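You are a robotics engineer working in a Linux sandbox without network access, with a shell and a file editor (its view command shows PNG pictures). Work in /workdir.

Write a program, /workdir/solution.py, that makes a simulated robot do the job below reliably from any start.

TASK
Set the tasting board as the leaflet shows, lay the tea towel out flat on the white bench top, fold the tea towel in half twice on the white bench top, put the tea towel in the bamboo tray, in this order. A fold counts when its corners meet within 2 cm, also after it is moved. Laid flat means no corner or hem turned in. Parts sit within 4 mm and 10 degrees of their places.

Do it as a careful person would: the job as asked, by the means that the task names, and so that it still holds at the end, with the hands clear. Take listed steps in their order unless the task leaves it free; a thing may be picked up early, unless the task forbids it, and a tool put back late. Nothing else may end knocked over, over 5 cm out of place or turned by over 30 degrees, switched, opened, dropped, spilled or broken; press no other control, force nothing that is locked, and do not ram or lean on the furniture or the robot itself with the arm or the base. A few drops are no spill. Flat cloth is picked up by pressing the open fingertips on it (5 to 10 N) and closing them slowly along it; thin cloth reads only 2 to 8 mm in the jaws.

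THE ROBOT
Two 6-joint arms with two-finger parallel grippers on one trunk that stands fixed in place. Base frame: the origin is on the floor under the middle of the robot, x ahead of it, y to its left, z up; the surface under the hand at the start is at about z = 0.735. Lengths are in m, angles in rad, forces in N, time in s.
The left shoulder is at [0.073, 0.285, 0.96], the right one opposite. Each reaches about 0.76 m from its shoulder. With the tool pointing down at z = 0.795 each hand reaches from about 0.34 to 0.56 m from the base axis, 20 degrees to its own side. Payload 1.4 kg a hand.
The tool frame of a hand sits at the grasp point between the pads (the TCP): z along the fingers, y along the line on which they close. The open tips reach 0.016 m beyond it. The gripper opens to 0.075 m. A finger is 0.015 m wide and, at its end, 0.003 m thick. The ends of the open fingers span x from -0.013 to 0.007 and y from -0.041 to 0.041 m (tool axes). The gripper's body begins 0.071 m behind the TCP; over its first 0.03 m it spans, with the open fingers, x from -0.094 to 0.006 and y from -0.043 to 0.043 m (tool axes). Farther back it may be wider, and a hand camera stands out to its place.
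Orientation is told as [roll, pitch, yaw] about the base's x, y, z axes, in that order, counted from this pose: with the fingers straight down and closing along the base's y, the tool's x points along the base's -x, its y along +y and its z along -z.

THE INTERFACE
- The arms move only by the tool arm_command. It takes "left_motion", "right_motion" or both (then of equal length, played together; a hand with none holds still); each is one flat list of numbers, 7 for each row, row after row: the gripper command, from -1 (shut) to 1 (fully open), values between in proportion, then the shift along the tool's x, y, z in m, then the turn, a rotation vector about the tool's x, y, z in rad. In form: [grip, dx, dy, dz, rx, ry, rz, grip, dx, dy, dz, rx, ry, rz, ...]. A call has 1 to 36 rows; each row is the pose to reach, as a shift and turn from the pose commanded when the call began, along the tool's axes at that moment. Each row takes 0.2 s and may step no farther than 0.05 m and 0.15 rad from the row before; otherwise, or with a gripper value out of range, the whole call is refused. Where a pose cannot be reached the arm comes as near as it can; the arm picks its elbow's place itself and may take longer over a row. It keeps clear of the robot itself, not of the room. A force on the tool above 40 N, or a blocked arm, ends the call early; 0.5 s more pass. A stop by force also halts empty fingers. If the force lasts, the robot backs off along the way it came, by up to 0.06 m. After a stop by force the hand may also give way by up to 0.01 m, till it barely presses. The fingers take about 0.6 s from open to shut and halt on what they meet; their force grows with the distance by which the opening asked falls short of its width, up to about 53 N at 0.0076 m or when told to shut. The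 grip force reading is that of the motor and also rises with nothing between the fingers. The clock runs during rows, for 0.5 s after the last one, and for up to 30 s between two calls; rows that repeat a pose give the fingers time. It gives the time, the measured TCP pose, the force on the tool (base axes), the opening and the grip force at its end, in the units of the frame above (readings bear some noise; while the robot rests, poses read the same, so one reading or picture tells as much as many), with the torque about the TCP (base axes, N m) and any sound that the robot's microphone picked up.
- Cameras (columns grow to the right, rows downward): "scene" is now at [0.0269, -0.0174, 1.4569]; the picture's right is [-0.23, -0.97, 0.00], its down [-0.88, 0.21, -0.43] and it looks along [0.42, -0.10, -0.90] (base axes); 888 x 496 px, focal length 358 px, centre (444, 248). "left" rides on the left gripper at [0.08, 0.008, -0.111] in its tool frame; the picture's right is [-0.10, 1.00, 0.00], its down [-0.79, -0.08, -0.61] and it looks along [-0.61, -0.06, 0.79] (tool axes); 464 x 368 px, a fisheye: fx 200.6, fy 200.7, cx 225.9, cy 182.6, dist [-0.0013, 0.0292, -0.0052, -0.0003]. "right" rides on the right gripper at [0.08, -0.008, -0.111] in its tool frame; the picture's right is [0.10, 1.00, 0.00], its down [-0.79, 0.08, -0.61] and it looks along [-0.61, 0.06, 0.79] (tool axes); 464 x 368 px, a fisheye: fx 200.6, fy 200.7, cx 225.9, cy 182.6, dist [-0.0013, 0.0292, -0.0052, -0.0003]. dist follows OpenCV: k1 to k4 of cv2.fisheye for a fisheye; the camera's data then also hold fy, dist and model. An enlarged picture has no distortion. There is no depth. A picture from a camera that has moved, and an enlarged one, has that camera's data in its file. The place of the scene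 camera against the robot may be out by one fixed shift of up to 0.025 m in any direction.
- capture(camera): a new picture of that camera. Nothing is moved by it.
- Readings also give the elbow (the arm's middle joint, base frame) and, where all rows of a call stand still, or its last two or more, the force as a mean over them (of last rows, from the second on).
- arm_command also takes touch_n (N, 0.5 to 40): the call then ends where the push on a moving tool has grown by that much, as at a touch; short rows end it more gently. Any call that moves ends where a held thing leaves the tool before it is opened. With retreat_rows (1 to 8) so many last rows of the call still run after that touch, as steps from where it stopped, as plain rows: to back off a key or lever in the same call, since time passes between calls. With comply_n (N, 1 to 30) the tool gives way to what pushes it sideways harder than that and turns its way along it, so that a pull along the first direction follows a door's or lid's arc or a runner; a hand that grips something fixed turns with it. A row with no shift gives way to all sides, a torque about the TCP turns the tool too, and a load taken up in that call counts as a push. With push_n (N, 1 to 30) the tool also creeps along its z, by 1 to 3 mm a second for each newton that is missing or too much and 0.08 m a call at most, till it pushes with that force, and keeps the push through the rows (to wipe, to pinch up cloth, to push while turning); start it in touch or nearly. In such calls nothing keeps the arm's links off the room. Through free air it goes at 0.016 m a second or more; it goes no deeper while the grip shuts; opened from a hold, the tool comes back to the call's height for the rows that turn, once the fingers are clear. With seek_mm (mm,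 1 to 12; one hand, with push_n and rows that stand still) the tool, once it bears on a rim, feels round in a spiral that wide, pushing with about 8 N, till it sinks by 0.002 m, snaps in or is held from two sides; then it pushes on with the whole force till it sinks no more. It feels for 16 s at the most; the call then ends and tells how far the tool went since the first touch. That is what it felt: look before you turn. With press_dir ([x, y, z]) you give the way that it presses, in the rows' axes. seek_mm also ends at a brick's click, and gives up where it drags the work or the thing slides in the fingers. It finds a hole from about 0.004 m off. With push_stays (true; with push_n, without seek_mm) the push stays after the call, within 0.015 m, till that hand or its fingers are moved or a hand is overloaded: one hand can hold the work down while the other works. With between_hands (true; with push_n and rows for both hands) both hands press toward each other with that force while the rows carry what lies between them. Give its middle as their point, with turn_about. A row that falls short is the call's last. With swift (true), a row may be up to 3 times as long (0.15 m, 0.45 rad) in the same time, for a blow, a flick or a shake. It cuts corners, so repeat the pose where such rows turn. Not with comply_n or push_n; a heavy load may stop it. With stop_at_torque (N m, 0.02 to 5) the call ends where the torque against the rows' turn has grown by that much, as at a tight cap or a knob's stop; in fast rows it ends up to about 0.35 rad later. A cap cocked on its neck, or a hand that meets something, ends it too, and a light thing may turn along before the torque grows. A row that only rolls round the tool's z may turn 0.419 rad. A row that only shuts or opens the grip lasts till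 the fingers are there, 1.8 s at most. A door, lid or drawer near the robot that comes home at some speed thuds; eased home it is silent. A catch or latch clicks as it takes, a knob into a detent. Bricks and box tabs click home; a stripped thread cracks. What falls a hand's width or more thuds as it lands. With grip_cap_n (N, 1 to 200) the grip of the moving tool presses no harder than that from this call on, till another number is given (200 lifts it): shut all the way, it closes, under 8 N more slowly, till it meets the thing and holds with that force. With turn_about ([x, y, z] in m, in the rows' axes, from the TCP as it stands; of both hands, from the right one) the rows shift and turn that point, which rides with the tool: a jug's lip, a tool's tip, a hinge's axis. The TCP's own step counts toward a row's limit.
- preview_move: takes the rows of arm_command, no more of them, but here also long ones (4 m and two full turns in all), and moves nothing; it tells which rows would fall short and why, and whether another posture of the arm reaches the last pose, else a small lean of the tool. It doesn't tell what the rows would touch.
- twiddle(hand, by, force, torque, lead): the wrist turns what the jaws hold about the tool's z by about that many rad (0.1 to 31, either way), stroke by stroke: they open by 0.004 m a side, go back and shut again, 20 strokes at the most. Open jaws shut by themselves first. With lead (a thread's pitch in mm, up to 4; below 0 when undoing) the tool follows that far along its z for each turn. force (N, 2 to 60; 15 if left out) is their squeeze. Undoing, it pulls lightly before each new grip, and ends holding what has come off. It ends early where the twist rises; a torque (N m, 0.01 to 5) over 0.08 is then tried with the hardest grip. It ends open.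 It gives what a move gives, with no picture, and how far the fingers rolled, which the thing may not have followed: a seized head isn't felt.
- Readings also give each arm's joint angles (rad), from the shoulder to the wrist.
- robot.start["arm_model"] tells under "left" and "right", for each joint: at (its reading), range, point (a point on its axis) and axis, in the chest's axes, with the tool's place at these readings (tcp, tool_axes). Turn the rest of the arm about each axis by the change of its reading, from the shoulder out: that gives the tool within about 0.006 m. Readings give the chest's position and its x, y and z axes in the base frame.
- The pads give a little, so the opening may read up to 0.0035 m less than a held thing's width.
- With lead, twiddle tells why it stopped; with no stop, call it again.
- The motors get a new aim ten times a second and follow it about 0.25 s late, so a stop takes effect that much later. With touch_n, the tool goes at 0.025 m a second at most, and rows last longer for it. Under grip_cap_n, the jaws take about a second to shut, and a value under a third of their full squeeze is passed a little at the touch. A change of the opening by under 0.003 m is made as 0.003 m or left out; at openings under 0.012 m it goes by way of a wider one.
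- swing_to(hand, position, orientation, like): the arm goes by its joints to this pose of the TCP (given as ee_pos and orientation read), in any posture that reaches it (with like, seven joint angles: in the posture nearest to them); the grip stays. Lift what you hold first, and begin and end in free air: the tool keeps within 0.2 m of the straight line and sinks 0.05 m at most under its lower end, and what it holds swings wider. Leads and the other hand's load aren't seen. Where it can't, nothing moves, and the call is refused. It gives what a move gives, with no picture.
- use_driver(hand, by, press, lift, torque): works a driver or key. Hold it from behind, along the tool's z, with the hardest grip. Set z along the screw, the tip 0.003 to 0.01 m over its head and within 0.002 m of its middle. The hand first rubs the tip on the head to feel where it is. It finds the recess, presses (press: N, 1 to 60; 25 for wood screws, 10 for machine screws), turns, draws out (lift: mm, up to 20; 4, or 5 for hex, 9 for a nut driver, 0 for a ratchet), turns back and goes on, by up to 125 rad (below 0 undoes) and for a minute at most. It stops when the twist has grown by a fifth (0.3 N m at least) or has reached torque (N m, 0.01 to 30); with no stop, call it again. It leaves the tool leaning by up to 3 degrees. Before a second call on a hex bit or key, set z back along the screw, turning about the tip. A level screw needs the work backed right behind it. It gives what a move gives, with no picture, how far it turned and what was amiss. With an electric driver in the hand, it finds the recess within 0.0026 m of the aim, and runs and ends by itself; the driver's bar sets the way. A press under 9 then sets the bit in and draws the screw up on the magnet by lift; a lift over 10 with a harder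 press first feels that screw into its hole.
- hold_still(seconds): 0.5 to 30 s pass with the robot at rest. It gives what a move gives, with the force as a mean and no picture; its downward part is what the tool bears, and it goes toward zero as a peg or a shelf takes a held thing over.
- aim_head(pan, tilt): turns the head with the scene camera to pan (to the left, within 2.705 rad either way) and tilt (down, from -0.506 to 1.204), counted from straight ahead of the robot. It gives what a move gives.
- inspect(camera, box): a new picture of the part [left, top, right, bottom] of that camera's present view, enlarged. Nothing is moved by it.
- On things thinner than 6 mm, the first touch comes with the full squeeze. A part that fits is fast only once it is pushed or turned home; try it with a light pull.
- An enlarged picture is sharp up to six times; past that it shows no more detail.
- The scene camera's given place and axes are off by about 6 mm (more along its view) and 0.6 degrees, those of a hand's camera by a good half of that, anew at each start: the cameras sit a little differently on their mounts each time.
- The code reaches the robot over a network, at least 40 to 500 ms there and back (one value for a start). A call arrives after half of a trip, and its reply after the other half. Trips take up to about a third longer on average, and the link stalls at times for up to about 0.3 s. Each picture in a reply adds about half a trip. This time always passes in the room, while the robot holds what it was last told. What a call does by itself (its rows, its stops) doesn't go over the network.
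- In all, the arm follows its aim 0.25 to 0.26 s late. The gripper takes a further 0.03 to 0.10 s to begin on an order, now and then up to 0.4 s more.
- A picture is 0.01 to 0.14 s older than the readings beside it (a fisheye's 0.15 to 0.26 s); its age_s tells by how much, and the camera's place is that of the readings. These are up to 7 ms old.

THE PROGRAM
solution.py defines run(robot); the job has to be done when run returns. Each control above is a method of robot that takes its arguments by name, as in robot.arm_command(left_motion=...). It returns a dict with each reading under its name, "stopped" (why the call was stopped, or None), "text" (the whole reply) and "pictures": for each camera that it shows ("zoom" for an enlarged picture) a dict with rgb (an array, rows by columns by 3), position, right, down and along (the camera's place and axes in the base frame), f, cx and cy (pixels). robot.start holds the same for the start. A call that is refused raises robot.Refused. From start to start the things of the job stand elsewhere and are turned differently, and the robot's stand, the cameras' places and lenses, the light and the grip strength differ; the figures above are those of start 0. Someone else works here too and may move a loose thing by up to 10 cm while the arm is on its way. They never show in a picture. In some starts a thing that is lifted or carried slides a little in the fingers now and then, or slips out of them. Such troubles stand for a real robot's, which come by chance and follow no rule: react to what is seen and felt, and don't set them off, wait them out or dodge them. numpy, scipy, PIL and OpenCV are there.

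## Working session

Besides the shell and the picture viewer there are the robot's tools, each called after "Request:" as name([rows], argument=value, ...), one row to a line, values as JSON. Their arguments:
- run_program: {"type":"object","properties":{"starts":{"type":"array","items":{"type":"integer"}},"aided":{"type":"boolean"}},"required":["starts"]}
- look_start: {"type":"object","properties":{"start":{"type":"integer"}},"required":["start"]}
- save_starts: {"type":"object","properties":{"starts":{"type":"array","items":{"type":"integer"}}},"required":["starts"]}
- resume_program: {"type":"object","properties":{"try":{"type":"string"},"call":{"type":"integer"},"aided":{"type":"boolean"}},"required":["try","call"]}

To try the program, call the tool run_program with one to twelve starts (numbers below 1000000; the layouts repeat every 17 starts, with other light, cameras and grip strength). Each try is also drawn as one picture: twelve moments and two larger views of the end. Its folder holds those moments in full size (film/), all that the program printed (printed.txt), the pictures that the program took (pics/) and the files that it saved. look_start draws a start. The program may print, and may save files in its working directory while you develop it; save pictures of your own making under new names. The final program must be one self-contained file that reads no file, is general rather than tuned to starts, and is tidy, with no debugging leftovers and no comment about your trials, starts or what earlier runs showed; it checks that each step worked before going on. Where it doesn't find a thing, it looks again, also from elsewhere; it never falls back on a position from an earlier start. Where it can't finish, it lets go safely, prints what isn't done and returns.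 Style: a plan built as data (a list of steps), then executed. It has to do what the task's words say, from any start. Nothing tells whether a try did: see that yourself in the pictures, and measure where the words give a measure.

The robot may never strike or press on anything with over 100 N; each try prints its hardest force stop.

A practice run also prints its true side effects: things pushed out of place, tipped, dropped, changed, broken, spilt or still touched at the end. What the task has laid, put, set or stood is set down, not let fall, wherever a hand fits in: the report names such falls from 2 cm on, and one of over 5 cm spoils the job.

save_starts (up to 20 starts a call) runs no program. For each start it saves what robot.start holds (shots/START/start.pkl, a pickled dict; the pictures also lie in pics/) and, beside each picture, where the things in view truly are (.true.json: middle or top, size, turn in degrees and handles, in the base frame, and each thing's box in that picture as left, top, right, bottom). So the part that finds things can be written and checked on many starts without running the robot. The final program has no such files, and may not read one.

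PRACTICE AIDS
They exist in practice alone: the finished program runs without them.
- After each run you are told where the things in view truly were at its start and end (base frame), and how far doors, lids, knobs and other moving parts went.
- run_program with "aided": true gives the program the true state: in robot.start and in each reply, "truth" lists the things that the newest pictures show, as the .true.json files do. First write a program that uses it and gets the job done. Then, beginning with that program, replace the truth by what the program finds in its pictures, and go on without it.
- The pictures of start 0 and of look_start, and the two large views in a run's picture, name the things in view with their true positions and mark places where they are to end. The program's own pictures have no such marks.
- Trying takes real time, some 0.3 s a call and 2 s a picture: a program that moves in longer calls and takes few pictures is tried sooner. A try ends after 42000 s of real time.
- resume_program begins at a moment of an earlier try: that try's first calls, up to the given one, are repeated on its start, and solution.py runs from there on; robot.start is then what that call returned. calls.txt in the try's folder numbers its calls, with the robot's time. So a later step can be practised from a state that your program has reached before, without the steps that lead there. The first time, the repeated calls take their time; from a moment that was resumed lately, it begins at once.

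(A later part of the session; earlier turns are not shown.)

```bash
cd /workdir; cat src/i_hands.py
```

```text
# ---------------------------------------------------------------- holding cloth

LAYER = 0.0018  # what a pinched layer reads in the jaws
BACK = 0.006  # how far a pinch goes back inward as it is set down
SLIP = 1.05  # how much farther the fingers turn than the towel that they press on
TAUT = 0.008  # how far a hand that walks out to a corner leads its fingers, so that it pushes no wrinkle in
LOWEST_VIEW = 0.055  # a camera nearer to the bench than this sees the towel too nearly edge-on
MOST_STRAY = 0.022  # a sighting that puts a hand farther than this from its usual offset is mistaken
HOLDING_BALLS = hand_balls(0.02)
CLOTH_LEANS = (0.0, 0.12, 0.25, 0.38, 0.5, 0.62, 0.72, 0.8)
MORE_DIP = (0.0, -0.04, 0.03)  # for the first, second and third try at a pinch

# A place to pinch: the spot between the open fingertips, the way from the inner finger to the outer one, the opening,
# what a turn from the best way costs, how much farther inward the hand stands when it is shut, the angle by which the
# outer finger is the lower one, the opening at which the fingers stop pressing, and the range of layers for a good hold.
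Nip = namedtuple("Nip", "spot way opening cost slide dip gathered bite", defaults=(0.0, 0.0, 0.0, 0.0, (0.35, np.inf)))
Pinch = namedtuple("Pinch", "ease nip tool")


def tips_at(point, R):
    """The tool's pose with the lowest edge of its fingertips at a point."""
    return Pose(np.asarray(point, float) - tips_of(Pose(np.zeros(3), R)), R)


def tips_of(pose):
    return pose([0.0065 * np.clip(-4 * pose.R[2, 0], -1, 1), 0, TIP])


def when_shut(nip, tool):
    return tool.shifted(at(-nip.slide * nip.way, 0))


def pinch_options(job, room, hand, nips):
    """The ways for a hand to pinch at one of these nips, the best first."""
    balls, options = hand_balls(nips[0].opening), []
    for nip, half, lean in itertools.product(nips, (0, np.pi), CLOTH_LEANS):
        yaw, dip = wrap(bearing(nip.way) + np.pi / 2 + half), nip.dip + (nip.dip > 0) * MORE_DIP[job.misses[hand] % 3]
        tool = tips_at(at(nip.spot, BENCH_Z + 0.001), rot(at(dip * across(nip.way), 0)) @ tool_axes(yaw, lean))
        reach = min(job.rig.slack(hand, tool), job.rig.slack(hand, when_shut(nip, tool)) if nip.slide else np.inf)
        reach = min(reach, job.rig.slack(hand, tool.shifted(0.05 * UP)) + 0.15) / 0.6 if reach > 0 else 0.0
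        clear = room.gap(tool, balls) / 0.012 if reach > 0 else 0.0
        if clear > 0.1:
            cost = 0.4 * lean ** 2 + nip.cost + 0.12 * abs(wrap(yaw - facing_out(hand, nip.spot)))
            cost += sum(0.3 for who, tried in job.failed
                        if who == hand and norm(tried.p - tool.p) < 0.015 and norm(rotvec(tried.R.T @ tool.R)) < 0.2)
            options.append(Pinch(min(reach, clear, 1.0) - cost, nip, tool))
    return sorted(options, key=lambda option: -option.ease)


def plan_pinches(job, nips, tray_open=False, spare=0.0):
    """The best pinches among these nips (by hand) that leave the arms room for each other; None if there are none."""
    if not all(nips.values()):
        return None
    room, balls = Room(job.blocks(tray_open=tray_open)), hand_balls(0.05)
    options = [pinch_options(job, room, hand, each)[:24] for hand, each in nips.items()]
    best = (-np.inf, None)
    for choice in sorted(itertools.product(*options), key=lambda pinches: -sum(each.ease for each in pinches)):
        ease, pinches = sum(each.ease for each in choice), dict(zip(nips, choice))
        if ease <= best[0]:
            break
        gap = 1.0 if len(choice) == 1 else job.rig.gap({hand: each.tool for hand, each in pinches.items()}, balls) - spare
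        if 0.004 < gap < 1 and choice[0].nip.slide:
            gap = min(gap, job.rig.gap({hand: when_shut(each.nip, each.tool) for hand, each in pinches.items()},
                                       HOLDING_BALLS))
        if gap > 0.004:
            best = max(best, (ease - 30 * max(0.025 - gap, 0), pinches), key=lambda option: option[0])
    return best[1]


def ease_of(pinches):
    return min(each.ease for each in pinches.values()) if pinches else -9.0


def can_pinch(job, pinches):
    """Whether the robot would bring the hands to these pinches and let them press."""
    return job.rig.can_go({hand: job.way_to(hand, each.tool) + [each.tool.shifted(by * UP) for by in (0.04, 0.0, -0.02)]
                           for hand, each in pinches.items()})


def checked_pinches(job, nips, **options):
    """The best pinches among these nips that the robot would make; None if there are none."""
    for _ in range(4):
        pinches = plan_pinches(job, nips, **options)
        if not pinches or can_pinch(job, pinches):
            return pinches
        alone = [hand for hand, each in pinches.items() if not can_pinch(job, {hand: each})]
        job.failed += [(hand, pinches[hand].tool) for hand in alone or pinches]
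    return None


def easiest_pinch(job, nips, **options):
    """The best pinch among these nips for either hand, with the other one out of the way; None if there is none."""
    hands = sorted(SIDES, key=lambda hand: -ease_of(plan_pinches(job, {hand: nips}, **options)))
    for hand in hands:
        job.park([OTHER[hand]])
        pinches = checked_pinches(job, {hand: nips}, **options)
        if pinches:
            return pinches
    return None


def camera_height(tool):
    return tool([0.08, 0, -0.111])[2] - BENCH_Z


def lies_low(job, cloth):
    """Whether the towel is folded or nearly spread out, and not in a heap."""
    return bool(job.folds) or cloth.area > 0.7 * TOWEL_SIDE ** 2


def sight_cloth(job, hand, cloth, spot, shift, tilt=0.0):
    """Sets a hand right by the towel's outline round a spot, as both cameras see it; a flat towel also tells its tilt."""
    if camera_height(job.rig.pose(hand)) < LOWEST_VIEW:
        return
    reach, tilt = (0.32, tilt) if lies_low(job, cloth) else (0.08, 0.0)
    view, edge, known = job.hand_view(hand), cloth.edge_near(spot, reach), upright(at(spot, cloth.chart.z))
    hidden = job.finger_mask(hand, view) + opened((view.light < 0.3) & ~is_cloth(view), 2)
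    fit = fit_pose([view], lambda eye, _: [edge], known, [*shift, tilt, tilt, 0.015], [0.014, 0.009, 0.005, 0.003],
                   [hidden], near=0.002)
    dbg("cloth seen", hand, (fit.pose.p - known.p) * 1e3, np.degrees(rotvec(fit.pose.R)), fit.share)
    if fit.share > 0.45 and norm((job.stray(hand) + known.p - fit.pose.p)[:2]) < MOST_STRAY:
        job.rig.register(hand, [view], fit.pose, known)
        job.twists[hand] += [job.rig.twist[hand]] * (tilt > 0)
        job.rig.twist[hand] = np.median(job.twists[hand], 0)


def find_fingertip(view, clouds, expected):
    """How far a fingertip stands from where it is thought to be in a picture from above, and how well it shows.

    The hand is given as clouds of points round its parts, that finger first."""
    tip = clouds[0][:4].mean(0)
    chart = Chart(tip, 0.05, 0.0005, tip[2])
    finger, hand = (chart.draw(view, view.covered(parts, 0)) > 0.5 for parts in (clouds[:1], clouds))
    near = norm(chart.points - tip) < 0.016
    inside, around = finger & near, ~hand & near
    if not inside.any() or around.sum() < 0.42 * near.sum():
        return np.zeros(3), 0.0
    brightest = min(np.percentile(chart.draw(view, view.light)[finger], 40) + 0.22, 0.6)
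    dark = chart.draw(view, (view.teal < 0.78 * np.percentile(view.teal, 90)) & (view.light < brightest) & ~is_wood(view))
    score = cv2.filter2D(dark, -1, inside / inside.sum() - around / around.sum())
    stray = norm((chart.points - tip - expected)[..., :2]) / MOST_STRAY
    column, row = cv2.minMaxLoc(score - 0.3 * stray ** 2)[3]
    return at(chart.place([column, row]) - tip[:2], 0), score[row, column] * (stray[row, column] < 1)


def sight_tips(job, hand):
    """Sets a hand right by its nearer fingertip as the scene camera sees it; False if that doesn't show."""
    rig, tool = job.rig, job.rig.pose(hand)
    fingers = [tool(cloud) for cloud in finger_clouds(rig.width(hand) - 0.002)]  # the rim mirrors the towel
    finger = min(fingers, key=lambda each: norm(each[0] - job.scene.pose.p))
    body = tool(list(itertools.product((-0.094, 0.006), (-0.043, 0.043), (-0.071, -0.1))))
    view = rig.zoom("scene", job.scene, finger[0] + 0.06 * np.concatenate([np.eye(3), -np.eye(3)]))
    shift, score = find_fingertip(view, [finger, body], -job.stray(hand))
    dbg("tip seen", hand, shift * 1e3, score, (job.stray(hand) + shift) * 1e3)
    if score > 0.7:
        rig.offset[hand] = rig.offset[hand] + shift
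    return score > 0.7


def sight_close(job, hand, cloth, spot, height_slack):
    """Sets a hand right that is close over the towel."""
    if not (lies_low(job, cloth) and sight_tips(job, hand)):
        sight_cloth(job, hand, cloth, spot, [0.005, 0.005, height_slack])


def push_on(rig, ways, **options):
    """Moves hands through poses, going on where the robot stops because cloth has left the fingers."""
    for _ in range(4):
        try:
            return rig.move(ways, **options)
        except Stopped as stop:
            if "left the" not in str(stop):
                raise
        hand, way = next(iter(ways.items()))
        passed = np.argmin([norm(pose.p - rig.pose(hand).p) for pose in way])
        ways = {hand: way[min(passed + 1, len(way) - 1):] for hand, way in ways.items()}
        options["pace"] = np.min(options.get("pace", 0.03))
    raise Trouble("the cloth keeps catching on the fingers")


def sweep(rig, shifts, opening, rows):
    """Opens or shuts fingers that press on the cloth while the hands shift along it."""
    starts, done = {hand: (rig.reading(hand), rig.lead(hand), rig.opening[hand]) for hand in shifts}, 0
    for _ in range(4):
        try:
            return rig.play(rig.spaced({
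                hand: [(rig.ahead(hand, pose.shifted(share * at(shifts[hand], 0)), lead), width + share * (opening - width))
                       for share in np.arange(done + 1, rows + 1) / rows] for hand, (pose, lead, width) in starts.items()}))
        except Stopped as stop:
            if "left the" not in str(stop):
                raise
        share = min((rig.width(hand) - width) / (opening - width or 1.0) for hand, (_, _, width) in starts.items())
        done = int(np.clip(share * rows, done, rows - 1))
    raise Trouble("the cloth keeps catching on the fingers")


def come_over(job, cloth, pinches):
    """Brings hands over their pinches, and sets them right by the towel."""
    rig = job.rig
    opening = max(each.nip.opening for each in pinches.values())
    for hand in pinches:
        rig.offset[hand] = rig.offset[hand] - job.stray(hand)
    job.come_to({hand: drawn_in(rig, hand, each.tool.shifted(max(0.035, 0.095 - camera_height(each.tool)) * UP), 0.05)
                 for hand, each in pinches.items()}, opening)
    for hand, each in pinches.items():
        if each.nip.opening < opening:
            rig.grip([hand], each.nip.opening)
        sight_cloth(job, hand, cloth, each.nip.spot, [0.007, 0.007, 0.003], 0.01)


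def press_on(job, cloth, pinches, force, within, layers=1):
    """Sets the fingertips down on the towel by eye, within so much of their spots, and presses."""
    rig = job.rig
    come_over(job, cloth, pinches)
    push_on(rig, {hand: [each.tool.shifted(0.018 * UP)] for hand, each in pinches.items()}, pace=0.012)
    for hand, each in pinches.items():
        spot, tool, bias = each.nip.spot, each.tool.shifted(0.001 * (layers - 1) * UP), np.zeros(3)
        for more in (2, 1, 0):
            for _ in range(4):
                rig.settle(hand, tool.shifted(bias + (0.006 + 0.002 * layers) * UP))
                sight_close(job, hand, cloth, spot, 0.002)
                dbg("hover", hand, (rig.pose(hand).p - tool.p - bias) * 1e3)
                if norm((rig.pose(hand).p - tool.p - bias)[:2]) < within:
                    break
            rig.settle(hand, rig.pose(hand).at_height(tool.p[2]), sink=True, press=force)
            sunk = tool.p[2] - rig.pose(hand).p[2]
            if rig.state[hand + "_contact_force"][2] > 4:
                rig.offset[hand] = rig.offset[hand] + sunk * UP
            sight_close(job, hand, cloth, spot, 0.0005)
            miss = at(rig.pose(hand).p - tool.p, 0)
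            dbg("pressed", hand, sunk * 1e3, (rig.pose(hand).p - tool.p) * 1e3, rig.state[hand + "_contact_force"])
            if not more or abs(miss[:2] @ each.nip.way) < 1.2 * within and norm(miss) < 2 * within:
                break
            bias = bias - 0.5 * miss
            push_on(rig, {hand: [rig.pose(hand).shifted(0.008 * UP)]})
    dbg("TRUE", "pressed")


def pinch(job, cloth, pinches, force, within, layers=1):
    """Presses the open fingertips on the towel, shuts them along it and lifts them a little."""
    rig = job.rig
    job.failed += [(hand, each.tool) for hand, each in pinches.items()]
    press_on(job, cloth, pinches, force, within, layers)
    slides = {hand: each.nip.slide * each.nip.way for hand, each in pinches.items()}
    job.outer = {hand: np.sign(each.tool.R[:2, 1] @ each.nip.way) for hand, each in pinches.items() if each.nip.slide}
    gathered = min(each.nip.gathered for each in pinches.values())
    sweep(rig, {hand: -slide for hand, slide in slides.items()}, gathered, 12)
    if gathered:
        dbg("TRUE", "gathered", [job.hand_view(h) and 0 for h in pinches])
        push_on(rig, {hand: [rig.pose(hand)] for hand in pinches}, opening=0.0)
    rig.grip(pinches, 0.0, rows=2, grip_cap_n=200)
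    dbg("TRUE", "shut")
    for hand in pinches:
        job.misses[hand] = (job.misses[hand] + 1) * (rig.width(hand) < 0.35 * LAYER)
    if not all(each.nip.bite[0] < rig.width(hand) / LAYER < each.nip.bite[1] for hand, each in pinches.items()):
        if gathered:
            push_on(rig, {hand: [rig.pose(hand)] for hand in pinches}, press=0.6 * force)
        sweep(rig, {hand: 1.2 * slide for hand, slide in slides.items()},
              max(each.nip.opening for each in pinches.values()), 8)
        dbg("TRUE", "undone")
        lift_off(job, pinches)
        raise Trouble("the fingers didn't get a good hold of the towel")
    job.turned_over = False
    for hand in pinches:
        job.offsets[hand].append(rig.offset[hand])
    haul(job, {hand: [rig.pose(hand).shifted(0.015 * UP)] for hand in pinches}, pace=0.008)
    dbg("TRUE", "lifted")
    del job.failed[-len(pinches):]


def haul(job, ways, **options):
    """Moves hands that hold the towel, and checks that they still do."""
    push_on(job.rig, ways, **options)
    if min(job.rig.width(hand) for hand in ways) < 0.35 * LAYER:
        raise Trouble("the fingers don't hold the towel")


HOLDING_TRIALS = sorted((abs(tilt) + 2 * abs(turn), tilt, turn)
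                        for tilt in np.arange(-4, 12) * 0.12 for turn in np.arange(-5, 6) * 0.25)


def holding_at(job, room, hand, point, R):
    """The strain and the pose of a hand with its fingertips at a point and axes as like R as the arm can have them."""
    now, out, best = job.rig.pose(hand), facing_out(hand, point), (np.inf, None)
    axis, rolled = -at(across(heading(out)), 0), wrap(tool_yaw(now) - facing_out(hand, now.p))
    rolled += wrap(tool_yaw(Pose(point, R)) - out - rolled)
    too_far = rolled - np.clip(rolled, -2.2, 2.2)  # the wrist can't roll on round the back
    for cost, tilt, turn in HOLDING_TRIALS:
        if cost >= best[0]:
            break
        pose = tips_at(point, rot(axis * tilt) @ rot(UP * (turn - too_far)) @ R)
        cost += 3 * max(0.5 - job.rig.slack(hand, pose), 0)
        if cost < best[0]:
            low = (pose(HOLDING_BALLS[:, :3])[:, 2] - HOLDING_BALLS[:, 3])[HOLDING_BALLS[:, 2] < -0.04].min()
            cost += 150 * (max(0.012 - room.gap(pose, HOLDING_BALLS), 0) + max(BENCH_Z + 0.014 - low, 0))
            best = min(best, (cost, pose), key=lambda option: option[0])
    return best[0] + 2 * abs(too_far), best[1]


def along(job, points, axes):
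    """Ways (by hand) for fingertips that go through points, with axes like these."""
    room = Room(job.blocks(tray_open=True))
    return {hand: [holding_at(job, room, hand, point, axes[hand])[1] for point in points[hand]] for hand in points}


def release(job, slides, opening):
    """Opens the fingers as they slide on, and lifts them clear."""
    rig = job.rig
    push_on(rig, {hand: [rig.pose(hand).shifted(at(slide, 0))] for hand, slide in slides.items()},
            opening=opening, pace=0.008)
    rig.grip(slides, opening, rows=2)
    dbg("TRUE", "opened")
    lift_off(job, slides)


def lift_off(job, hands, opening=None):
    rig, job.outer = job.rig, {}
    up = {hand: job.over(hand, rig.pose(hand), rig.pose(hand).p[2] + 0.05, 0.02) for hand in hands}
    push_on(rig, {hand: [up[hand], aside] for hand, aside in job.parted(up).items()}, opening=opening, pace=0.015)


def free_stroke(job, hand, shift, opening):
    """As much of a level shift as a hand has room and reach for."""
    room, balls, pose = Room(job.blocks(tray_open=True)), hand_balls(opening), job.rig.pose(hand)
    return next((by for by in np.linspace(at(shift, 0), 0, 12)
                 if room.gap(pose.shifted(by), balls) > 0.004 and job.rig.slack(hand, pose.shifted(by)) > 0), np.zeros(3))


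def smooth_out(job, hands, opening, onward):
    """Undoes the pinches: presses them on the bench and opens the fingers as they stroke outward and draw the towel on."""
    rig = job.rig
    outward = {hand: job.outer[hand] * unit(rig.pose(hand).R[:2, 1]) for hand in hands}
    down = {hand: rig.pose(hand).shifted(at(-BACK * way, BENCH_Z + 0.001 - tips_of(rig.pose(hand))[2]))
            for hand, way in outward.items()}
    rig.move({hand: [pose] for hand, pose in down.items()}, pace=0.007, then_press=5.0)
    dbg("TRUE", "down")
    sweep(rig, {hand: free_stroke(job, hand, (opening / 2 + BACK + 0.004) * way + onward, opening)
                for hand, way in outward.items()}, opening, 8)
    dbg("TRUE", "opened")
    lift_off(job, outward)


def upper_side(pose):
    """The way from the lower finger of a tilted hand to the upper one."""
    return pose.R[:, 1] * np.clip(pose.R[2, 1] / 0.2, -1, 1)


def slip_out(job, hands, steps, opening):
    """Lifts the upper finger of tilted hands off the towel and draws the lower one out from under it, by these steps."""
    rig = job.rig
    push_on(rig, {hand: [rig.pose(hand).shifted(upper_side(rig.pose(hand)) * opening / 2)] for hand in hands},
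            opening=opening, pace=0.004)
    rig.grip(hands, opening, rows=3)
    dbg("TRUE", "opened")
    poses = {hand: rig.pose(hand) for hand in hands}
    push_on(rig, along(job, {hand: tips_of(pose) + np.array(steps) for hand, pose in poses.items()},
                       {hand: pose.R for hand, pose in poses.items()}), pace=0.01)
    dbg("TRUE", "out")
    lift_off(job, hands, 1.5 * opening)


def sliding_way(tool, middle, shift, turn):
    """The poses that shift a tool, then turn it about the towel's middle; both at once would tip it onto one finger."""
    shares = ((0.5, 0.0), (1.0, 0.0), (1.0, 0.25), (1.0, 0.5), (1.0, 0.75), (1.0, 1.0))
    return [upright(at(middle + moved * shift, 0), turned * SLIP * turn) @ tool.shifted(at(-middle, 0))
            for moved, turned in shares]


def slide_towel(job, cloth, layers, turn, goal):
    """Presses the open fingertips on the towel's middle, slides that to a goal and turns it; or by half, if need be."""
    rig, room, balls, box = job.rig, Room(job.blocks(tray_open=True)), hand_balls(FULL_OPENING), cloth.box()
    middle, long = cloth.core(0.03), np.argmax(sides_of(box))
    nips = [Nip(middle, heading(bearing(box[long - 3] - box[long]) + angle), FULL_OPENING, 0.3 * abs(angle))
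            for angle in np.arange(-1, 3) * np.pi / 4]
    options = []
    for hand in SIDES:
        for each, share in itertools.product(pinch_options(job, room, hand, nips), (1.0, 0.5)):
            way = sliding_way(each.tool, middle, share * (goal - cloth.middle), share * turn)
            ease = min(min(rig.slack(hand, pose) / 0.6, room.gap(pose, balls) / 0.012) for pose in way)
            options.append((min(ease, 1.0) + each.ease + 3 * share if ease > 0 else -np.inf, hand, each, way, share * turn))
    ease, hand, each, way, turn = max(options, key=lambda option: option[0], default=[-np.inf] * 5)
    if ease == -np.inf:
        raise Trouble("the towel's middle is out of reach")
    dbg("slide", hand, ease, turn, middle, way[-1].p, tool_yaw(each.tool))
    press_on(job, cloth, {hand: each}, 7.0, 0.012, layers)
    for poses, force in ((way[:2], 6.0), (way[2:], 12.0)):
        push_on(rig, {hand: [pose.at_height(rig.pose(hand).p[2]) for pose in poses]}, pace=0.01, turn=0.08, press=force)
        dbg("TRUE", "slid", rig.state[hand + "_contact_force"], rig.state[hand + "_moment"])
    lift_off(job, [hand])
    job.folds, job.turned_over = [heading(bearing(way) + turn) for way in job.folds], False


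def walk_fingers(job, hand, level, tip, way, stances):
    """Takes a hand that presses on the towel through stances on the way out to a corner's tip.

    A stance is the hand's dip from its level axes, which it takes first, and how far the two fingers are from the tip."""
    rig = job.rig
    for (_, *before), (dip, *after) in zip(stances, stances[1:]):
        for inner, outer in (before, after):
            middle = at(tip - ((inner + outer) / 2 - TAUT) * way, tips_of(rig.pose(hand))[2])
            push_on(rig, {hand: [tips_at(middle, rot(at(dip * across(way), 0)) @ level)]},
                    opening=inner - outer, pace=0.004, turn=0.05, press=9.0)
        dbg("TRUE", "stance", inner, outer, 1e3 * ((tip - tips_of(rig.pose(hand))[:2]) @ way - (inner + outer) / 2))
```

```bash
cd /workdir; cat src/k_folds.py
```

```text
# ---------------------------------------------------------------- folding the towel and putting it away

TILT = 0.8  # how far the fingers point back as they lay a crease down
CORNERS_MEET = 0.019  # how far apart the corners of a fold may seem to lie
CREASE_BULGE = 0.0035  # how much each fold adds to the towel's outline
HANG_CLEAR = 0.035  # how far the hems hang over the bench
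EASED = (0.0025, 0.0)  # for each try, how far a finger is eased off the bench as it slides under the towel

# How a fold is made: the layers that it starts from; for both ends of its crease, the pinch's opening and its good bite;
# how far inside the outline the pinches may be, the best first; the opening at which the fingers stop pressing, their
# force, and how high the fingertips end.
Fold = namedtuple("Fold", "layers openings bites insets gathered force end")
FIRST_FOLD = Fold(1, (0.043, 0.043), ((0.35, 3.6), (0.35, 3.6)), (0.009,), 0.0, 7.0, 0.005)
SECOND_FOLD = Fold(2, (0.043, 0.073), ((0.35, 3.1), (1.9, 3.1)), (0.018, 0.014, 0.01), 0.018, 10.0, 0.007)

# Where the held towel is to be: the place of the fingertips' middle, its turn since it was taken, and the fingers' tilt.
Stage = namedtuple("Stage", "point turn tilt")


def middle_of(pinches):
    return np.mean([each.nip.spot for each in pinches.values()], 0)


def held_poses(job, room, pinches, stage):
    """By hand, the strain and the pose at a stage."""
    spin, middle, widest = rot(UP * stage.turn), middle_of(pinches), max(each.nip.opening for each in pinches.values())
    points = {hand: stage.point + spin @ at(each.nip.spot - middle, 0)
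              + (widest - each.nip.opening) / 2 * rot(1.7 * stage.tilt) @ UP
              for hand, each in pinches.items()}
    return {hand: holding_at(job, room, hand, points[hand], rot(stage.tilt) @ spin @ each.tool.R)
            for hand, each in pinches.items()}


def move_held(job, pinches, stages, pace=0.02, turn=0.11):
    room = Room(job.blocks(tray_open=True))
    poses = [held_poses(job, room, pinches, stage) for stage in stages]
    haul(job, {hand: [each[hand][1] for each in poses] for hand in pinches}, pace=pace, turn=turn)


def laying_stages(fold, goal, way, turn):
    """The stages that trail the doubled towel down, going this way, till the fingertips are at the goal."""
    length, tilt = (TOWEL_SIDE - max(fold.openings)) / 2, TILT * np.cross(UP, way)
    steps = ((0.2, length + HANG_CLEAR, 0.0), (0.1, length + HANG_CLEAR - 0.07, 0.3), (0.062, 0.05, 0.75),
             (0.03, fold.end + 0.012, 1.0), (0.015, fold.end + 0.002, 1.0), (0.0, fold.end, 1.0))
    return [Stage(at(goal - back * way[:2], BENCH_Z + rise), turn, share * tilt) for back, rise, share in steps]


def choose_lay(job, fold, pinches, width, way, turn, goals):
    """The stages for the goal, among these with their costs, that has most room for the towel and suits the arms best."""
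    solid, room, best = Room(job.blocks()), Room(job.blocks(tray_open=True)), (np.inf, None)

    def crowding(goal):
        corners = np.array([goal + ahead * way[:2] + side * width / 2 * across(way)
                            for ahead, side in ((0.025, -1), (0.025, 1), (-0.2, 1), (-0.2, -1))])
        border = lifted(border_of(corners), BENCH_Z)
        overhang = beyond_edge(job.bench, BENCH_HALF, border).max()
        return 30 * (max(0.035 - solid.distance(border).min(), 0) + max(0.03 + overhang, 0))

    for cost, goal in sorted(((cost + crowding(goal), goal) for cost, goal in goals), key=lambda option: option[0]):
        if cost >= best[0]:
            break
        stages = laying_stages(fold, goal, way, turn)
        checks = ((stages[0], 0.3), (stages[-1], 1.0), (stages[-1]._replace(point=stages[-1].point + 0.04 * way), 0.5))
        for stage, weight in checks:
            strains, poses = zip(*held_poses(job, room, pinches, stage).values())
            cost += weight * sum(strains) + 40 * max(0.015 - job.rig.gap(dict(zip(pinches, poses)), HOLDING_BALLS), 0)
        best = min(best, (cost, stages), key=lambda option: option[0])
    dbg("lay plan", best[0], best[1][-1].point, way, turn)
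    return best[1]


def fold_by_crease(job, cloth, fold, pinches, stages, way):
    """Lifts the towel by the line of its crease, so that the halves hang together, and trails them down."""
    first, level = stages[0], np.zeros(3)
    start, top = at(middle_of(pinches), BENCH_Z), at(middle_of(pinches), first.point[2])
    pinch(job, cloth, pinches, fold.force, 0.002, fold.layers)
    move_held(job, pinches, [Stage(start + share * (top - start), 0.0, level) for share in (0.3, 0.65, 1.0)])
    dbg("TRUE", "hung", [job.hand_view(hand) and 0 for hand in pinches])
    move_held(job, pinches, [Stage(top + share * (first.point - top), share * first.turn, level)
                             for share in (0.33, 0.66, 1.0)])
    job.rig.call("hold_still", seconds=1.0)
    dbg("TRUE", "ready")
    move_held(job, pinches, stages[1:], [SWEEP, 0.035, 0.02, 0.012, 0.012], 0.25)
    dbg("TRUE", "laid", [job.rig.pose(h).R[:, 2].round(2).tolist() for h in pinches])
    slip_out(job, pinches, [0.045 * way + 0.006 * UP], 0.024)
    job.folds = [heading(bearing(earlier) + first.turn) for earlier in job.folds] + [way[:2]]


def crease_nips(fold, ends):
    """By hand, the nips on the line between two points of the outline."""
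    line = unit(ends[1] - ends[0])
    hands = ("right", "left") if line[1] > 0 else ("left", "right")
    return {hand: [Nip(end + side * inset * line, across(line), opening, 60 * (fold.insets[0] - inset),
                       gathered=fold.gathered, bite=bite) for inset in fold.insets]
            for hand, end, side, opening, bite in zip(hands, ends, (1, -1), fold.openings, fold.bites)}


def fold_across(job, cloth, fold, ends):
    """Folds the towel along the line through two points, and lays it down with the crease toward the robot."""
    middle, line = ends.mean(0), unit(ends[1] - ends[0])
    ends = [cloth.edge_toward(middle, side * line) for side in (-1, 1)]
    pinches, way = checked_pinches(job, crease_nips(fold, ends)), -job.place.R[:, 0]
    if not pinches:
        return False
    dbg("crease pinches", *[(h, p.nip.spot.round(3).tolist(), p.tool.R[:, 2].round(2).tolist(), round(tool_yaw(p.tool), 2), round(p.ease, 2)) for h, p in pinches.items()])
    goals = [(3 * norm(np.subtract(offset, [-0.02, 0])), job.place([*offset, 0])[:2])
             for offset in itertools.product(np.arange(-0.06, 0.03, 0.015), np.arange(-0.04, 0.07, 0.02))]
    turn = wrap(2 * (bearing(way) - bearing(across(line)))) / 2
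    stages = choose_lay(job, fold, pinches, TOWEL_SIDE / fold.layers, way, turn, goals)
    fold_by_crease(job, cloth, fold, pinches, stages, way)
    return True


def fold_once(job):
    cloth = look_at_towel(job)
    square = cloth.square(job.place.yaw)
    if flaws_among(cloth.gaps(square), 0.012):
        raise Undone("the towel doesn't lie flat")
    ends = middles_of(square)[[0, 2]]
    if not fold_across(job, cloth, FIRST_FOLD, ends):
        slide_towel(job, cloth, 1, wrap(job.place.yaw + np.pi / 2 - bearing(ends[1] - ends[0])), job.place.p[:2])
        raise Trouble("the towel had to be moved within reach")


def look_at_folded(job):
    """Checks that the towel lies as the folds should have left it.

    Gives the towel, its outline's corners, the number of the side that is the last crease, and the way out across that."""
    cloth = look_at_towel(job, 2 * len(job.folds))
    quad = cloth.quad()
    crease = np.argmax(-np.array([across(side) for side in unit(np.roll(quad, -1, 0) - quad)]) @ job.folds[-1])
    job.folds[-1] = -across(unit(quad[crease - 3] - quad[crease]))
    sides = np.roll(sides_of(quad), -crease)
    wanted = TOWEL_SIDE * np.array([1.0, 0.5, 1.0, 0.5] if len(job.folds) == 1 else [0.5] * 4)
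    dbg("FOLDED", len(job.folds), sides, sides_of(cloth.box()), cloth.misses(np.roll(quad, -crease, 0)), cloth.area / TOWEL_SIDE ** 2)
    overhang = (np.sort(sides_of(cloth.box())) - np.sort(wanted)).max() - CREASE_BULGE * len(job.folds)
    if np.abs(sides - wanted).max() > 2 * CORNERS_MEET or overhang > CORNERS_MEET:
        raise Undone("the corners of the folded towel don't meet")
    return cloth, quad, crease, job.folds[-1]


def press_crease(job):
    """Presses the fingertips on the first crease, which the fold leaves standing up."""
    cloth, quad, crease, out = look_at_folded(job)
    for share in (0.21, 0.79):
        spot = quad[crease] + share * (quad[crease - 3] - quad[crease]) - 0.005 * out
        pinches = easiest_pinch(job, [Nip(spot, across(out), FULL_OPENING)])
        if pinches:
            press_on(job, cloth, pinches, 9.0, 0.01, 2)
            job.rig.call("hold_still", seconds=1.0)
            lift_off(job, pinches)


def iron_corners(job):
    """Irons the folded towel's loose corners, of which the topmost tend to curl up."""
    cloth, quad, _, _ = look_at_folded(job)
    gaps = cloth.gaps(quad)
    for number in np.argsort(quad @ sum(job.folds))[:3 - len(job.folds)]:
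        gap = gaps[number]
        iron(job, cloth, gap._replace(point=gap.point - 0.003 * len(job.folds) * gap.way, cut=0.0), 2 * len(job.folds))


def slide_folded(job, facing, goal):
    """Slides the folded towel till its middle is near a goal and its last crease faces this heading."""
    for tries in range(4):
        cloth, _, _, out = look_at_folded(job)
        turn = wrap(facing - bearing(out))
        if abs(turn) < 0.1 + 0.1 * tries and norm(goal - cloth.middle) < 0.015 + 0.015 * tries:
            return
        slide_towel(job, cloth, 2 * len(job.folds), turn, goal)


def turn_lengthwise(job, awkward=(np.inf, np.inf)):
    """Slides the doubled towel to where both hands can take its middle; its more curled end is to come on top."""
    def ease(angle, *offset):
        middle, line = job.place([*offset, 0])[:2], heading(job.place.yaw + np.pi / 2 + angle)
        ends = middle + np.outer([-1, 1], job.curled_end * (TOWEL_SIDE / 4 - 0.003) * line)
        cost = 2 * norm(offset) + 0.3 * abs(angle) + (norm(middle - awkward) < 0.025)
        return max(ease_of(plan_pinches(job, crease_nips(SECOND_FOLD, ends))), -0.3) - cost

    spots = list(itertools.product((-0.3, 0.0, 0.3), (-0.025, 0.0, 0.025), np.arange(-3, 3) * 0.015))
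    eases = np.reshape([ease(*spot) for spot in spots], (3, 3, -1))
    angle, *offset = spots[np.argmax(eases + 2 * ndimage.uniform_filter(eases, (1, 3, 3)))]
    dbg("lengthwise", offset, angle, job.curled_end)
    slide_folded(job, job.place.yaw + angle - job.curled_end * np.pi / 2, job.place([*offset, 0])[:2])


def fold_again(job):
    cloth, quad, crease, out = look_at_folded(job)
    ends = middles_of(quad)[[crease, crease - 2]]
    if abs(out @ job.place.R[:2, 0]) > 0.55 or not fold_across(job, cloth, SECOND_FOLD, ends):
        turn_lengthwise(job, cloth.middle)
        raise Trouble("the towel had to be moved within reach")


def corners_apart(job, cloth, quad):
    dbg("APART", cloth.tips_apart(quad[np.argmin(quad @ sum(job.folds))]), sides_of(cloth.box()))
    return cloth.tips_apart(quad[np.argmin(quad @ sum(job.folds))])


def check_corners(job):
    """Checks, while there is time to fold anew, that the corners meet with something to spare for the way into the tray."""
    cloth, quad, _, _ = look_at_folded(job)
    if corners_apart(job, cloth, quad) > 0.85 * CORNERS_MEET and job.has_time():
        raise Undone("the corners of the folded towel don't meet well")


def into_tray(job):
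    """The way along one of the tray's sides that leads from the towel's place into it."""
    ways = heading(job.tray.yaw + np.arange(4) * np.pi / 2)
    return ways[np.argmax(ways @ (job.tray.p - job.place.p)[:2])]


def turn_to_tray(job):
    """Slides the folded towel in front of the tray, with its last crease toward it."""
    way = into_tray(job)
    slide_folded(job, bearing(way), job.tray.p[:2] - (TRAY_HALF[0] + 0.12 + TOWEL_SIDE / 4) * way)


def scoop(job, cloth, pinches, out):
    """Slides the lower finger of a tilted hand in under the folded towel's crease, and shuts the other one on it."""
    rig, opening = job.rig, 0.03
    (hand, each), = pinches.items()
    start = Stage(at(each.nip.spot + 0.045 * out[:2], BENCH_Z + 0.001), 0.0, TILT * np.cross(UP, out))
    shut = held_poses(job, Room(job.blocks(tray_open=True)), pinches, start)[hand][1]
    wide = shut.shifted(upper_side(shut) * opening / 2)
    job.come_to({hand: wide.shifted(0.04 * UP)}, opening)
    for height in (0.02, 0.008):
        sight_cloth(job, hand, cloth, each.nip.spot, [0.007, 0.007, 0.003])
        rig.settle(hand, wide.shifted(height * UP))
    rig.settle(hand, wide.shifted(-0.004 * UP), sink=True, press=4.0)
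    dbg("TRUE", "down", (rig.pose(hand).p - wide.p) * 1e3, rig.state[hand + "_contact_force"])
    rig.offset[hand] = rig.offset[hand] + (wide.p[2] - rig.pose(hand).p[2]) * UP
    for forward in (0.0, 0.02, 0.045):
        push_on(rig, {hand: [wide.shifted(EASED[job.misses[hand]] * UP - forward * out)]}, pace=0.006)
        dbg("TRUE", "round", (rig.pose(hand).p - wide.p) * 1e3, rig.state[hand + "_contact_force"])
    dbg("view", job.hand_view(hand) and 0)
    now = rig.pose(hand)
    push_on(rig, {hand: [now.shifted(-upper_side(now) * opening / 2)]}, opening=0.0, pace=0.003)
    rig.grip([hand], 0.0, rows=2, grip_cap_n=200)
    dbg("TRUE", "shut")
    job.misses[hand] = (job.misses[hand] + 1) * (rig.width(hand) < 0.35 * LAYER)
    if job.misses[hand]:
        raise Trouble("the fingers didn't get round the folded towel")


def put_in_tray(job):
    """Takes the folded towel by its last crease and draws it low over the rim into the tray.

    Where a finger doesn't get under the crease, the other one pins the towel while it gathers the crease up."""
    cloth, quad, crease, out = look_at_folded(job)
    way, out, edge = at(into_tray(job), 0), at(out, 0), middles_of(quad)[crease]
    if job.misses["left"] < len(EASED):
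        nip, depth = Nip(edge - 0.028 * out[:2], out[:2], 0.03), 0.005
    else:
        nip, depth = Nip(edge - 0.004 * out[:2], out[:2], 0.036, slide=0.018, dip=0.1), 0.016
    pinches = plan_pinches(job, {"left": [nip]}) if way @ out > 0.8 else None
    if not pinches:
        turn_to_tray(job)
        raise Trouble("the towel had to be moved within reach")
    if nip.slide:
        pinch(job, cloth, pinches, 7.0, 0.003, 4)
    else:
        scoop(job, cloth, pinches, out)
    now, turn, tilt = tips_of(job.rig.pose("left")), wrap(bearing(way) - bearing(out)), TILT * np.cross(UP, way)
    aside = (now[:2] - cloth.box().mean(0)) @ across(out)
    goal = at(job.tray.p[:2] + (TOWEL_SIDE / 4 - depth) * way[:2] + aside * across(way), TRAY_FLOOR_Z + 0.007)
    rim = at(goal - 0.185 * way, BENCH_Z + 0.048)
    move_held(job, pinches, [Stage(now + (rim - now) * [0.4, 0.4, 0.7], turn / 2, rot(-UP * turn / 2) @ tilt),
                             Stage(rim, turn, tilt), Stage(rim + 0.11 * way, turn, tilt),
                             Stage(goal - 0.02 * way + 0.018 * UP, turn, 0.8 * tilt), Stage(goal, turn, 0.6 * tilt)], 0.012)
    dbg("TRUE", "laid")
    slip_out(job, pinches, [0.012 * way + 0.012 * UP, 0.025 * way + 0.04 * UP], 0.03)


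def check_tray(job):
    """Checks that the towel lies within the rim, and that no layer stands out from the others at the loose corner."""
    cloth, quad, _, out = look_at_folded(job)
    dbg("TRAY", job.tray.inverse()(lifted(cloth.box(), 0))[:, :2].round(3).tolist())
    if beyond_edge(job.tray, TRAY_HALF, lifted(cloth.line, BENCH_Z)).max() > -0.005:
        slide_towel(job, cloth, 8, wrap(4 * (job.tray.yaw - bearing(out))) / 4, job.tray.p[:2])
        raise Trouble("the towel had to be moved off the tray's rim")
    if corners_apart(job, cloth, quad) > CORNERS_MEET:
        raise Undone("the corners of the towel in the tray don't meet")
```

```bash
cd /workdir; cat src/b_arm.py
```

```text
# ---------------------------------------------------------------- the arms

SIDES = {"left": 1.0, "right": -1.0}
OTHER = {"left": "right", "right": "left"}
JOINT_LOW = np.array([-2.583, -1.536, 0.035, -1.536, 0.035, -2.059])
JOINT_HIGH = np.array([3.019, 2.059, 3.054, 1.536, 3.107, 2.059])
JOINT_STIFFNESS = np.array([80.0, 80.0, 80.0, 10.0, 10.0, 10.0])
JOINT_DRAG = np.array([0.004, 0.013, 0.011, 0.007, 0.006, 0.006])  # how far friction holds a joint back
UPPER_ARM, FOREARM, FOREARM_BEND = 0.264, math.hypot(0.06, 0.245), math.atan2(0.06, 0.245)
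FULL_OPENING, TIP = 0.075, 0.016
FALLS_SHORT = re.compile(r"(left|right) hand out of reach.*?row (\d+).*?short by ([\d.]+) m(?: and ([\d.]+) rad)?")
# Balls (x, y, z, radius) in the tool's axes that the robot keeps off its own body.
HULL = np.array([[0.083, 0, -0.135, 0.019], [-0.011, 0.039, -0.045, 0.03], [-0.011, -0.039, -0.045, 0.03],
                 [-0.07, 0.017, -0.079, 0.05], [-0.07, -0.017, -0.079, 0.05], [-0.044, 0, -0.168, 0.059]])


def shoulder(hand):
    return np.array([0.06, 0.3 * SIDES[hand], 0.96])


def joints_for(hand, pose):
    """The elbow-up joint angles for a pose of the tool; out of reach, those of the stretched arm."""
    side, x, z = SIDES[hand], pose.R[:, 0], pose.R[:, 2]
    wrist = pose.p - 0.1664 * z - 0.044 * x - shoulder(hand)
    swing = bearing(wrist)
    c, s = math.cos(swing), math.sin(swing)
    pitch = math.atan2(z[0] * c + z[1] * s, z[2]) % (2 * math.pi)
    out = wrist[0] * c + wrist[1] * s - 0.074 * math.sin(pitch) - 0.02
    up = wrist[2] - 0.074 * math.cos(pitch)
    cosine = (out * out + up * up - UPPER_ARM ** 2 - FOREARM ** 2) / (2 * UPPER_ARM * FOREARM)
    bend = math.acos(min(max(cosine, -1), 1))
    lift = math.atan2(out, up) - math.atan2(FOREARM * math.sin(bend), UPPER_ARM + FOREARM * math.cos(bend))
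    elbow = bend + FOREARM_BEND
    axis = np.array([c * math.cos(pitch), s * math.cos(pitch), -math.sin(pitch)])
    return np.array([-side * swing, lift, elbow, wrap(pitch - lift - elbow),
                     math.acos(min(max(side * (z[0] * s - z[1] * c), -1), 1)),
                     side * math.atan2(axis @ pose.R[:, 1], axis @ x)])


def slack(hand, pose):
    """How easily an arm takes a pose: 0 at the end of its reach or of a joint's range, 1 and more with ease."""
    q = joints_for(hand, pose)
    spare = (UPPER_ARM + FOREARM) * (1 - math.cos((q[2] - FOREARM_BEND) / 2))
    return min((q - JOINT_LOW).min() / 0.2, (JOINT_HIGH - q).min() / 0.2, (spare - 0.004) / 0.03)


def body_gap(hand, pose):
    """How far a hand is from where the robot would stop it short of its base or the arm's mount."""
    points = pose(HULL[:, :3])
    outside = np.abs(points - [0, 0, 0.5]) - [0.16, 0.43, 0.372]
    base = norm(np.maximum(outside, 0)) + np.minimum(outside.max(-1), 0)
    mount = np.hypot(norm((points - shoulder(hand))[:, :2]), np.maximum(points[:, 2] - 1.0, 0)) - 0.059
    return (np.minimum(base, mount) - HULL[:, 3]).min()


def arm_at(hand, q):
    """The tool's pose, the joints' places and the joints' axes at these angles."""
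    s = SIDES[hand]
    points = np.array([[0.06, 0.3 * s, 0.92], [0.08, 0.3 * s, 0.96], [0.08, 0.3 * s, 1.224], [0.02, 0.3 * s, 1.469],
                       [0.02, 0.3 * s, 1.543], [0.02, 0.3 * s, 1.543], [0.064, 0.1336 * s, 1.543]])
    axes = np.array([[0, 0, -s], [0, 1, 0], [0, 1, 0], [0, 1, 0], [-s, 0, 0], [0, 1, 0]])
    R = np.array([[1, 0, 0], [0, 0, -s], [0, s, 0]])
    for j in range(6):
        turn = rot(axes[j] * q[j])
        points[j + 1:] = (points[j + 1:] - points[j]) @ turn.T + points[j]
        axes[j + 1:] = axes[j + 1:] @ turn.T
        R = turn @ R
    return Pose(points[6], R), points[:6], axes


def wrist_axes(hand, pose):
    """The directions about which the wrist's three joints turn the tool."""
    z = pose.R[:, 2]
    pitch = at(across(heading(bearing(pose([-0.044, 0, -0.1664]) - shoulder(hand)))), 0)
    return np.array([pitch, unit(np.cross(pitch, z)), z])


def wind_up(hand, q, force):
    """The joints' extra lead that makes the tool press with this force."""
    tool, points, axes = arm_at(hand, q)
    return np.cross(axes, tool.p - points) @ force / JOINT_STIFFNESS


def rows_between(a, b, pace, turn):
    return max(1, math.ceil(norm(b.p - a.p) / pace), math.ceil(norm(rotvec(a.R.T @ b.R)) / turn))


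class Stopped(Trouble):
    """The robot ended a move early."""


class Rig:
    """The robot, with moves that make up for the friction in its soft joints and for its readings' errors.

    Poses are as the scene camera has the room; readings and aims are as the robot has them."""

    def __init__(self, robot):
        self.robot = robot
        self.state = dict(robot.start)
        self.aim = {hand: self.reading(hand) for hand in SIDES}
        self.opening = {hand: self.width(hand) for hand in SIDES}
        self.drag = {hand: np.zeros(6) for hand in SIDES}
        self.offset = {hand: np.zeros(3) for hand in SIDES}
        self.twist = {hand: np.zeros(3) for hand in SIDES}
        self.friction = {hand: JOINT_DRAG for hand in SIDES}
        self.unsure = set()  # the hands whose aims the robot may have changed
        self.camera_shift = {camera: np.zeros(3) for camera in ("scene", *SIDES)}

    def call(self, tool, **arguments):
        try:
            reply = getattr(self.robot, tool)(**arguments)
        except self.robot.Refused as refusal:
            raise Trouble(f"{tool} was refused: {refusal}") from None
        self.state.update(reply)
        return reply

    def reading(self, hand):
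        turn = Rotation.from_euler("xyz", self.state[hand + "_orientation"]).as_matrix()
        return Pose(np.array(self.state[hand + "_ee_pos"], float), turn @ TOOL_DOWN)

    def wrist_error(self, hand, reading):
        return rot(self.twist[hand] @ wrist_axes(hand, reading))

    def pose(self, hand):
        reading = self.reading(hand)
        return Pose(reading.p + self.offset[hand], self.wrist_error(hand, reading) @ reading.R)

    def as_read(self, hand, pose):
        reading = pose
        for _ in range(2):
            reading = Pose(pose.p - self.offset[hand], self.wrist_error(hand, reading).T @ pose.R)
        return reading

    def slack(self, hand, pose):
        pose = self.as_read(hand, pose)
        return min(slack(hand, pose), (body_gap(hand, pose) - 0.012) / 0.015)

    def gap(self, poses, balls):
        """The room that the arms leave each other in these poses, truly and as the robot has them."""
        return min(arms_gap(poses, balls), arms_gap({hand: self.as_read(hand, poses[hand]) for hand in SIDES}, balls))

    def can_go(self, routes):
        """Whether the robot would take the hands through these poses together."""
        legs, motions = max(map(len, routes.values())), {}
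        for hand, way in routes.items():
            poses = [way[min(leg, len(way) - 1)] for leg in np.unique(np.linspace(0, legs - 1, 36).round().astype(int))]
            turn, rows = np.zeros(3), []
            for step in (self.aim[hand].inverse() @ self.as_read(hand, pose) for pose in poses):
                short = rotvec(step.R)
                turn = min(short, short - 2 * np.pi * unit(short), key=lambda each: norm(each - turn))
                rows += [0.0, *step.p, *turn]
            motions[hand + "_motion"] = floats(rows)
        try:
            text = self.robot.preview_move(**motions)["text"]
            dbg("PREVIEW", text[:300] if "fall short" in text else "ok")
            return "fall short" not in text
        except self.robot.Refused:
            return True

    def width(self, hand):
        return self.state[hand + "_gripper_width"]

    def elbow_up(self, hand):
        """Whether the arm stands in the posture that the moves here reckon with."""
        angles = np.delete(self.state[hand + "_joint angles"], 2)
        return np.abs(angles - joints_for(hand, self.reading(hand))).max() < 0.15

    def lead(self, hand):
        return joints_for(hand, self.aim[hand]) - joints_for(hand, self.reading(hand))

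    def view(self, camera, picture, white=None):
        view = View(picture, white, self.camera_shift[camera])
        if camera in SIDES:
            view.pose = self.pose(camera) @ self.reading(camera).inverse() @ view.pose
        return view

    def look(self, camera):
        if camera in SIDES:
            self.call("hold_still", seconds=0.5)
        return self.view(camera, self.call("capture", camera=camera)["pictures"][camera])

    def zoom(self, camera, view, points):
        reply = self.call("inspect", camera=camera, box=view.box_round(points))
        return self.view(camera, reply["pictures"]["zoom"], view.white)

    def shift_camera(self, camera, views, by):
        """Corrects a camera's given place, for these views and from now on."""
        self.camera_shift[camera] = self.camera_shift[camera] + views[0].pose.R.T @ by
        for view in views:
            view.pose = view.pose.shifted(by)

    def register(self, hand, views, seen, known):
        """Corrects a hand's pose and its camera's views so that a thing seen by it is where it is known to be."""
        change = known @ seen.inverse()
        tool, reading = change @ self.pose(hand), self.reading(hand)
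        self.offset[hand] = tool.p - reading.p
        self.twist[hand] = np.linalg.solve(wrist_axes(hand, reading).T, rotvec(tool.R @ reading.R.T))
        for view in views:
            view.pose = change @ view.pose

    def swing(self, hand, pose):
        pose = self.as_read(hand, pose)
        angles = Rotation.from_matrix(pose.R @ TOOL_DOWN).as_euler("xyz")
        like = np.insert(joints_for(hand, pose), 2, 0.0)
        reply = self.call("swing_to", hand=hand, position=floats(pose.p), orientation=floats(angles), like=floats(like))
        self.aim[hand] = self.reading(hand) if reply["stopped"] else pose
        self.drag[hand] = np.clip(self.lead(hand), -JOINT_DRAG, JOINT_DRAG)
        if reply["stopped"]:
            raise Stopped(reply["stopped"])
        self.unsure.discard(hand)

    def play(self, rows, **options):
        """Sends rows of (aim, opening) to one hand or both; goes on past a row that the robot misses by a little."""
        shortfalls = 0
        while any(rows.values()):
            motions = {}
            for hand in rows:
                steps = [(self.aim[hand].inverse() @ aim, opening) for aim, opening in rows[hand][:36]]
                motions[hand + "_motion"] = floats(
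                    v for step, opening in steps
                    for v in (np.clip(2 * opening / FULL_OPENING - 1, -1, 1), *step.p, *rotvec(step.R)))
            reply = self.call("arm_command", **motions, **options)
            short = {hand: (int(row), float(by), float(angle or 0))
                     for hand, row, by, angle in FALLS_SHORT.findall(reply["text"])}
            count, shortfalls = min([len(steps)] + [row for row, _, _ in short.values()]), shortfalls + bool(short)
            failure = reply["stopped"] or next((f"the {hand} hand's way is out of reach"
                                                for hand, (_, by, angle) in short.items()
                                                if by > 0.012 or angle > 0.12 or shortfalls > 8), None)
            for hand in rows:
                before = rows[hand][count - 2][0] if count > 1 else self.aim[hand]
                aim, self.opening[hand] = rows[hand][count - 1]
                if hand in short:
                    aim = aim.toward(before, min(short[hand][1] / max(norm(aim.p - before.p), 1e-4), 1.0))
                self.aim[hand] = self.reading(hand) if failure else aim
            if failure or short:
                self.unsure.update(rows)
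            if failure:
                raise Stopped(failure)
            rows = self.spaced({hand: each[count:] for hand, each in rows.items()}, options.get("swift", False))

    def move(self, routes, opening=None, pace=0.03, turn=0.11, press=0.0, then_press=0.0):
        """Takes hands from where they are through poses; they may press down all the way, or at its end.

        The pace, in m a row, may be given for each leg."""
        legs = range(max(map(len, routes.values())))
        paces = np.broadcast_to(pace, len(legs))
        routes = {hand: [self.reading(hand)] + [self.as_read(hand, way[min(leg, len(way) - 1)]) for leg in legs]
                  for hand, way in routes.items()}
        counts = [max(rows_between(*way[leg:leg + 2], paces[leg], turn) for way in routes.values()) for leg in legs]
        rows = {}
        for hand, way in routes.items():
            poses = [way[leg].toward(way[leg + 1], (k + 1) / counts[leg]) for leg in legs for k in range(counts[leg])]
            q, drag, aims = joints_for(hand, way[0]), self.drag[hand], []
            for pose in poses:
                last, q = q, joints_for(hand, pose)
                drag = np.clip(drag + 8 * (q - last), -JOINT_DRAG, JOINT_DRAG)
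                aims.append(self.ahead(hand, pose, drag + wind_up(hand, q, -press * UP) if press else drag))
            if then_press:
                aims.append(self.ahead(hand, poses[-1], drag + wind_up(hand, q, -then_press * UP)))
            self.drag[hand] = drag
            goal = self.opening[hand] if opening is None else opening
            rows[hand] = list(zip(aims, np.linspace(self.opening[hand], goal, len(aims) + 1)[1:]))
        swift = bool(paces.max() > 0.05)
        self.play(self.spaced(rows, swift), **({"swift": True} if swift else {}))

    @staticmethod
    def ahead(hand, pose, lead):
        """The aim that lies ahead of a pose by these joint angles."""
        q = joints_for(hand, pose)
        return arm_at(hand, q + lead)[0] @ (arm_at(hand, q)[0].inverse() @ pose)

    def spaced(self, rows, swift=False):
        """The rows, with more put in where a step would be too long."""
        result, last = {hand: [] for hand in rows}, {hand: self.aim[hand] for hand in rows}
        longest = np.array([0.049, 0.148]) * (3 if swift else 1)
        for row in zip(*rows.values()):
            count = max(rows_between(last[hand], aim, *longest) for hand, (aim, _) in zip(rows, row))
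            for hand, (aim, opening) in zip(rows, row):
                result[hand] += [(last[hand].toward(aim, (k + 1) / count), opening) for k in range(count)]
                last[hand] = aim
        return result

    def settle(self, hand, pose, sink=False, press=0.0):
        """Backs a hand off and brings it down onto a pose close by; with sink, it only goes on down, and may press.

        Each joint turns the same way every time, so that its friction and play repeat."""
        pose = self.as_read(hand, pose)
        rise = joints_for(hand, pose.shifted(0.007 * UP)) - joints_for(hand, pose)
        way = np.where(rise < -1e-5, -1.0, 1.0)
        lead, back = -way * self.friction[hand], rise + 0.006 * way
        if sink:
            aims = [self.ahead(hand, self.reading(hand).toward(pose, share), lead) for share in (0.25, 0.5, 0.75, 1)]
            if press:
                aims.append(self.ahead(hand, pose, lead + wind_up(hand, joints_for(hand, pose), -press * UP)))
        else:
            leads = [back + 1.5 * way * JOINT_DRAG] * 2 + [lead + share * back for share in (1, 0.6, 0.3, 0)]
            aims = [self.ahead(hand, pose, each) for each in leads]
        self.play(self.spaced({hand: [(aim, self.opening[hand]) for aim in aims]}))
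        self.drag[hand] = -way * JOINT_DRAG
        if not sink:
            felt = np.clip(-way * self.lead(hand), -0.03, 0.045)
            self.friction[hand] = 0.35 * self.friction[hand] + 0.65 * felt

    def grip(self, hands, opening, rows=1, **options):
        self.play({hand: [(self.aim[hand], w) for w in np.linspace(self.opening[hand], opening, rows + 1)[1:]]
                   for hand in hands}, **options)
```

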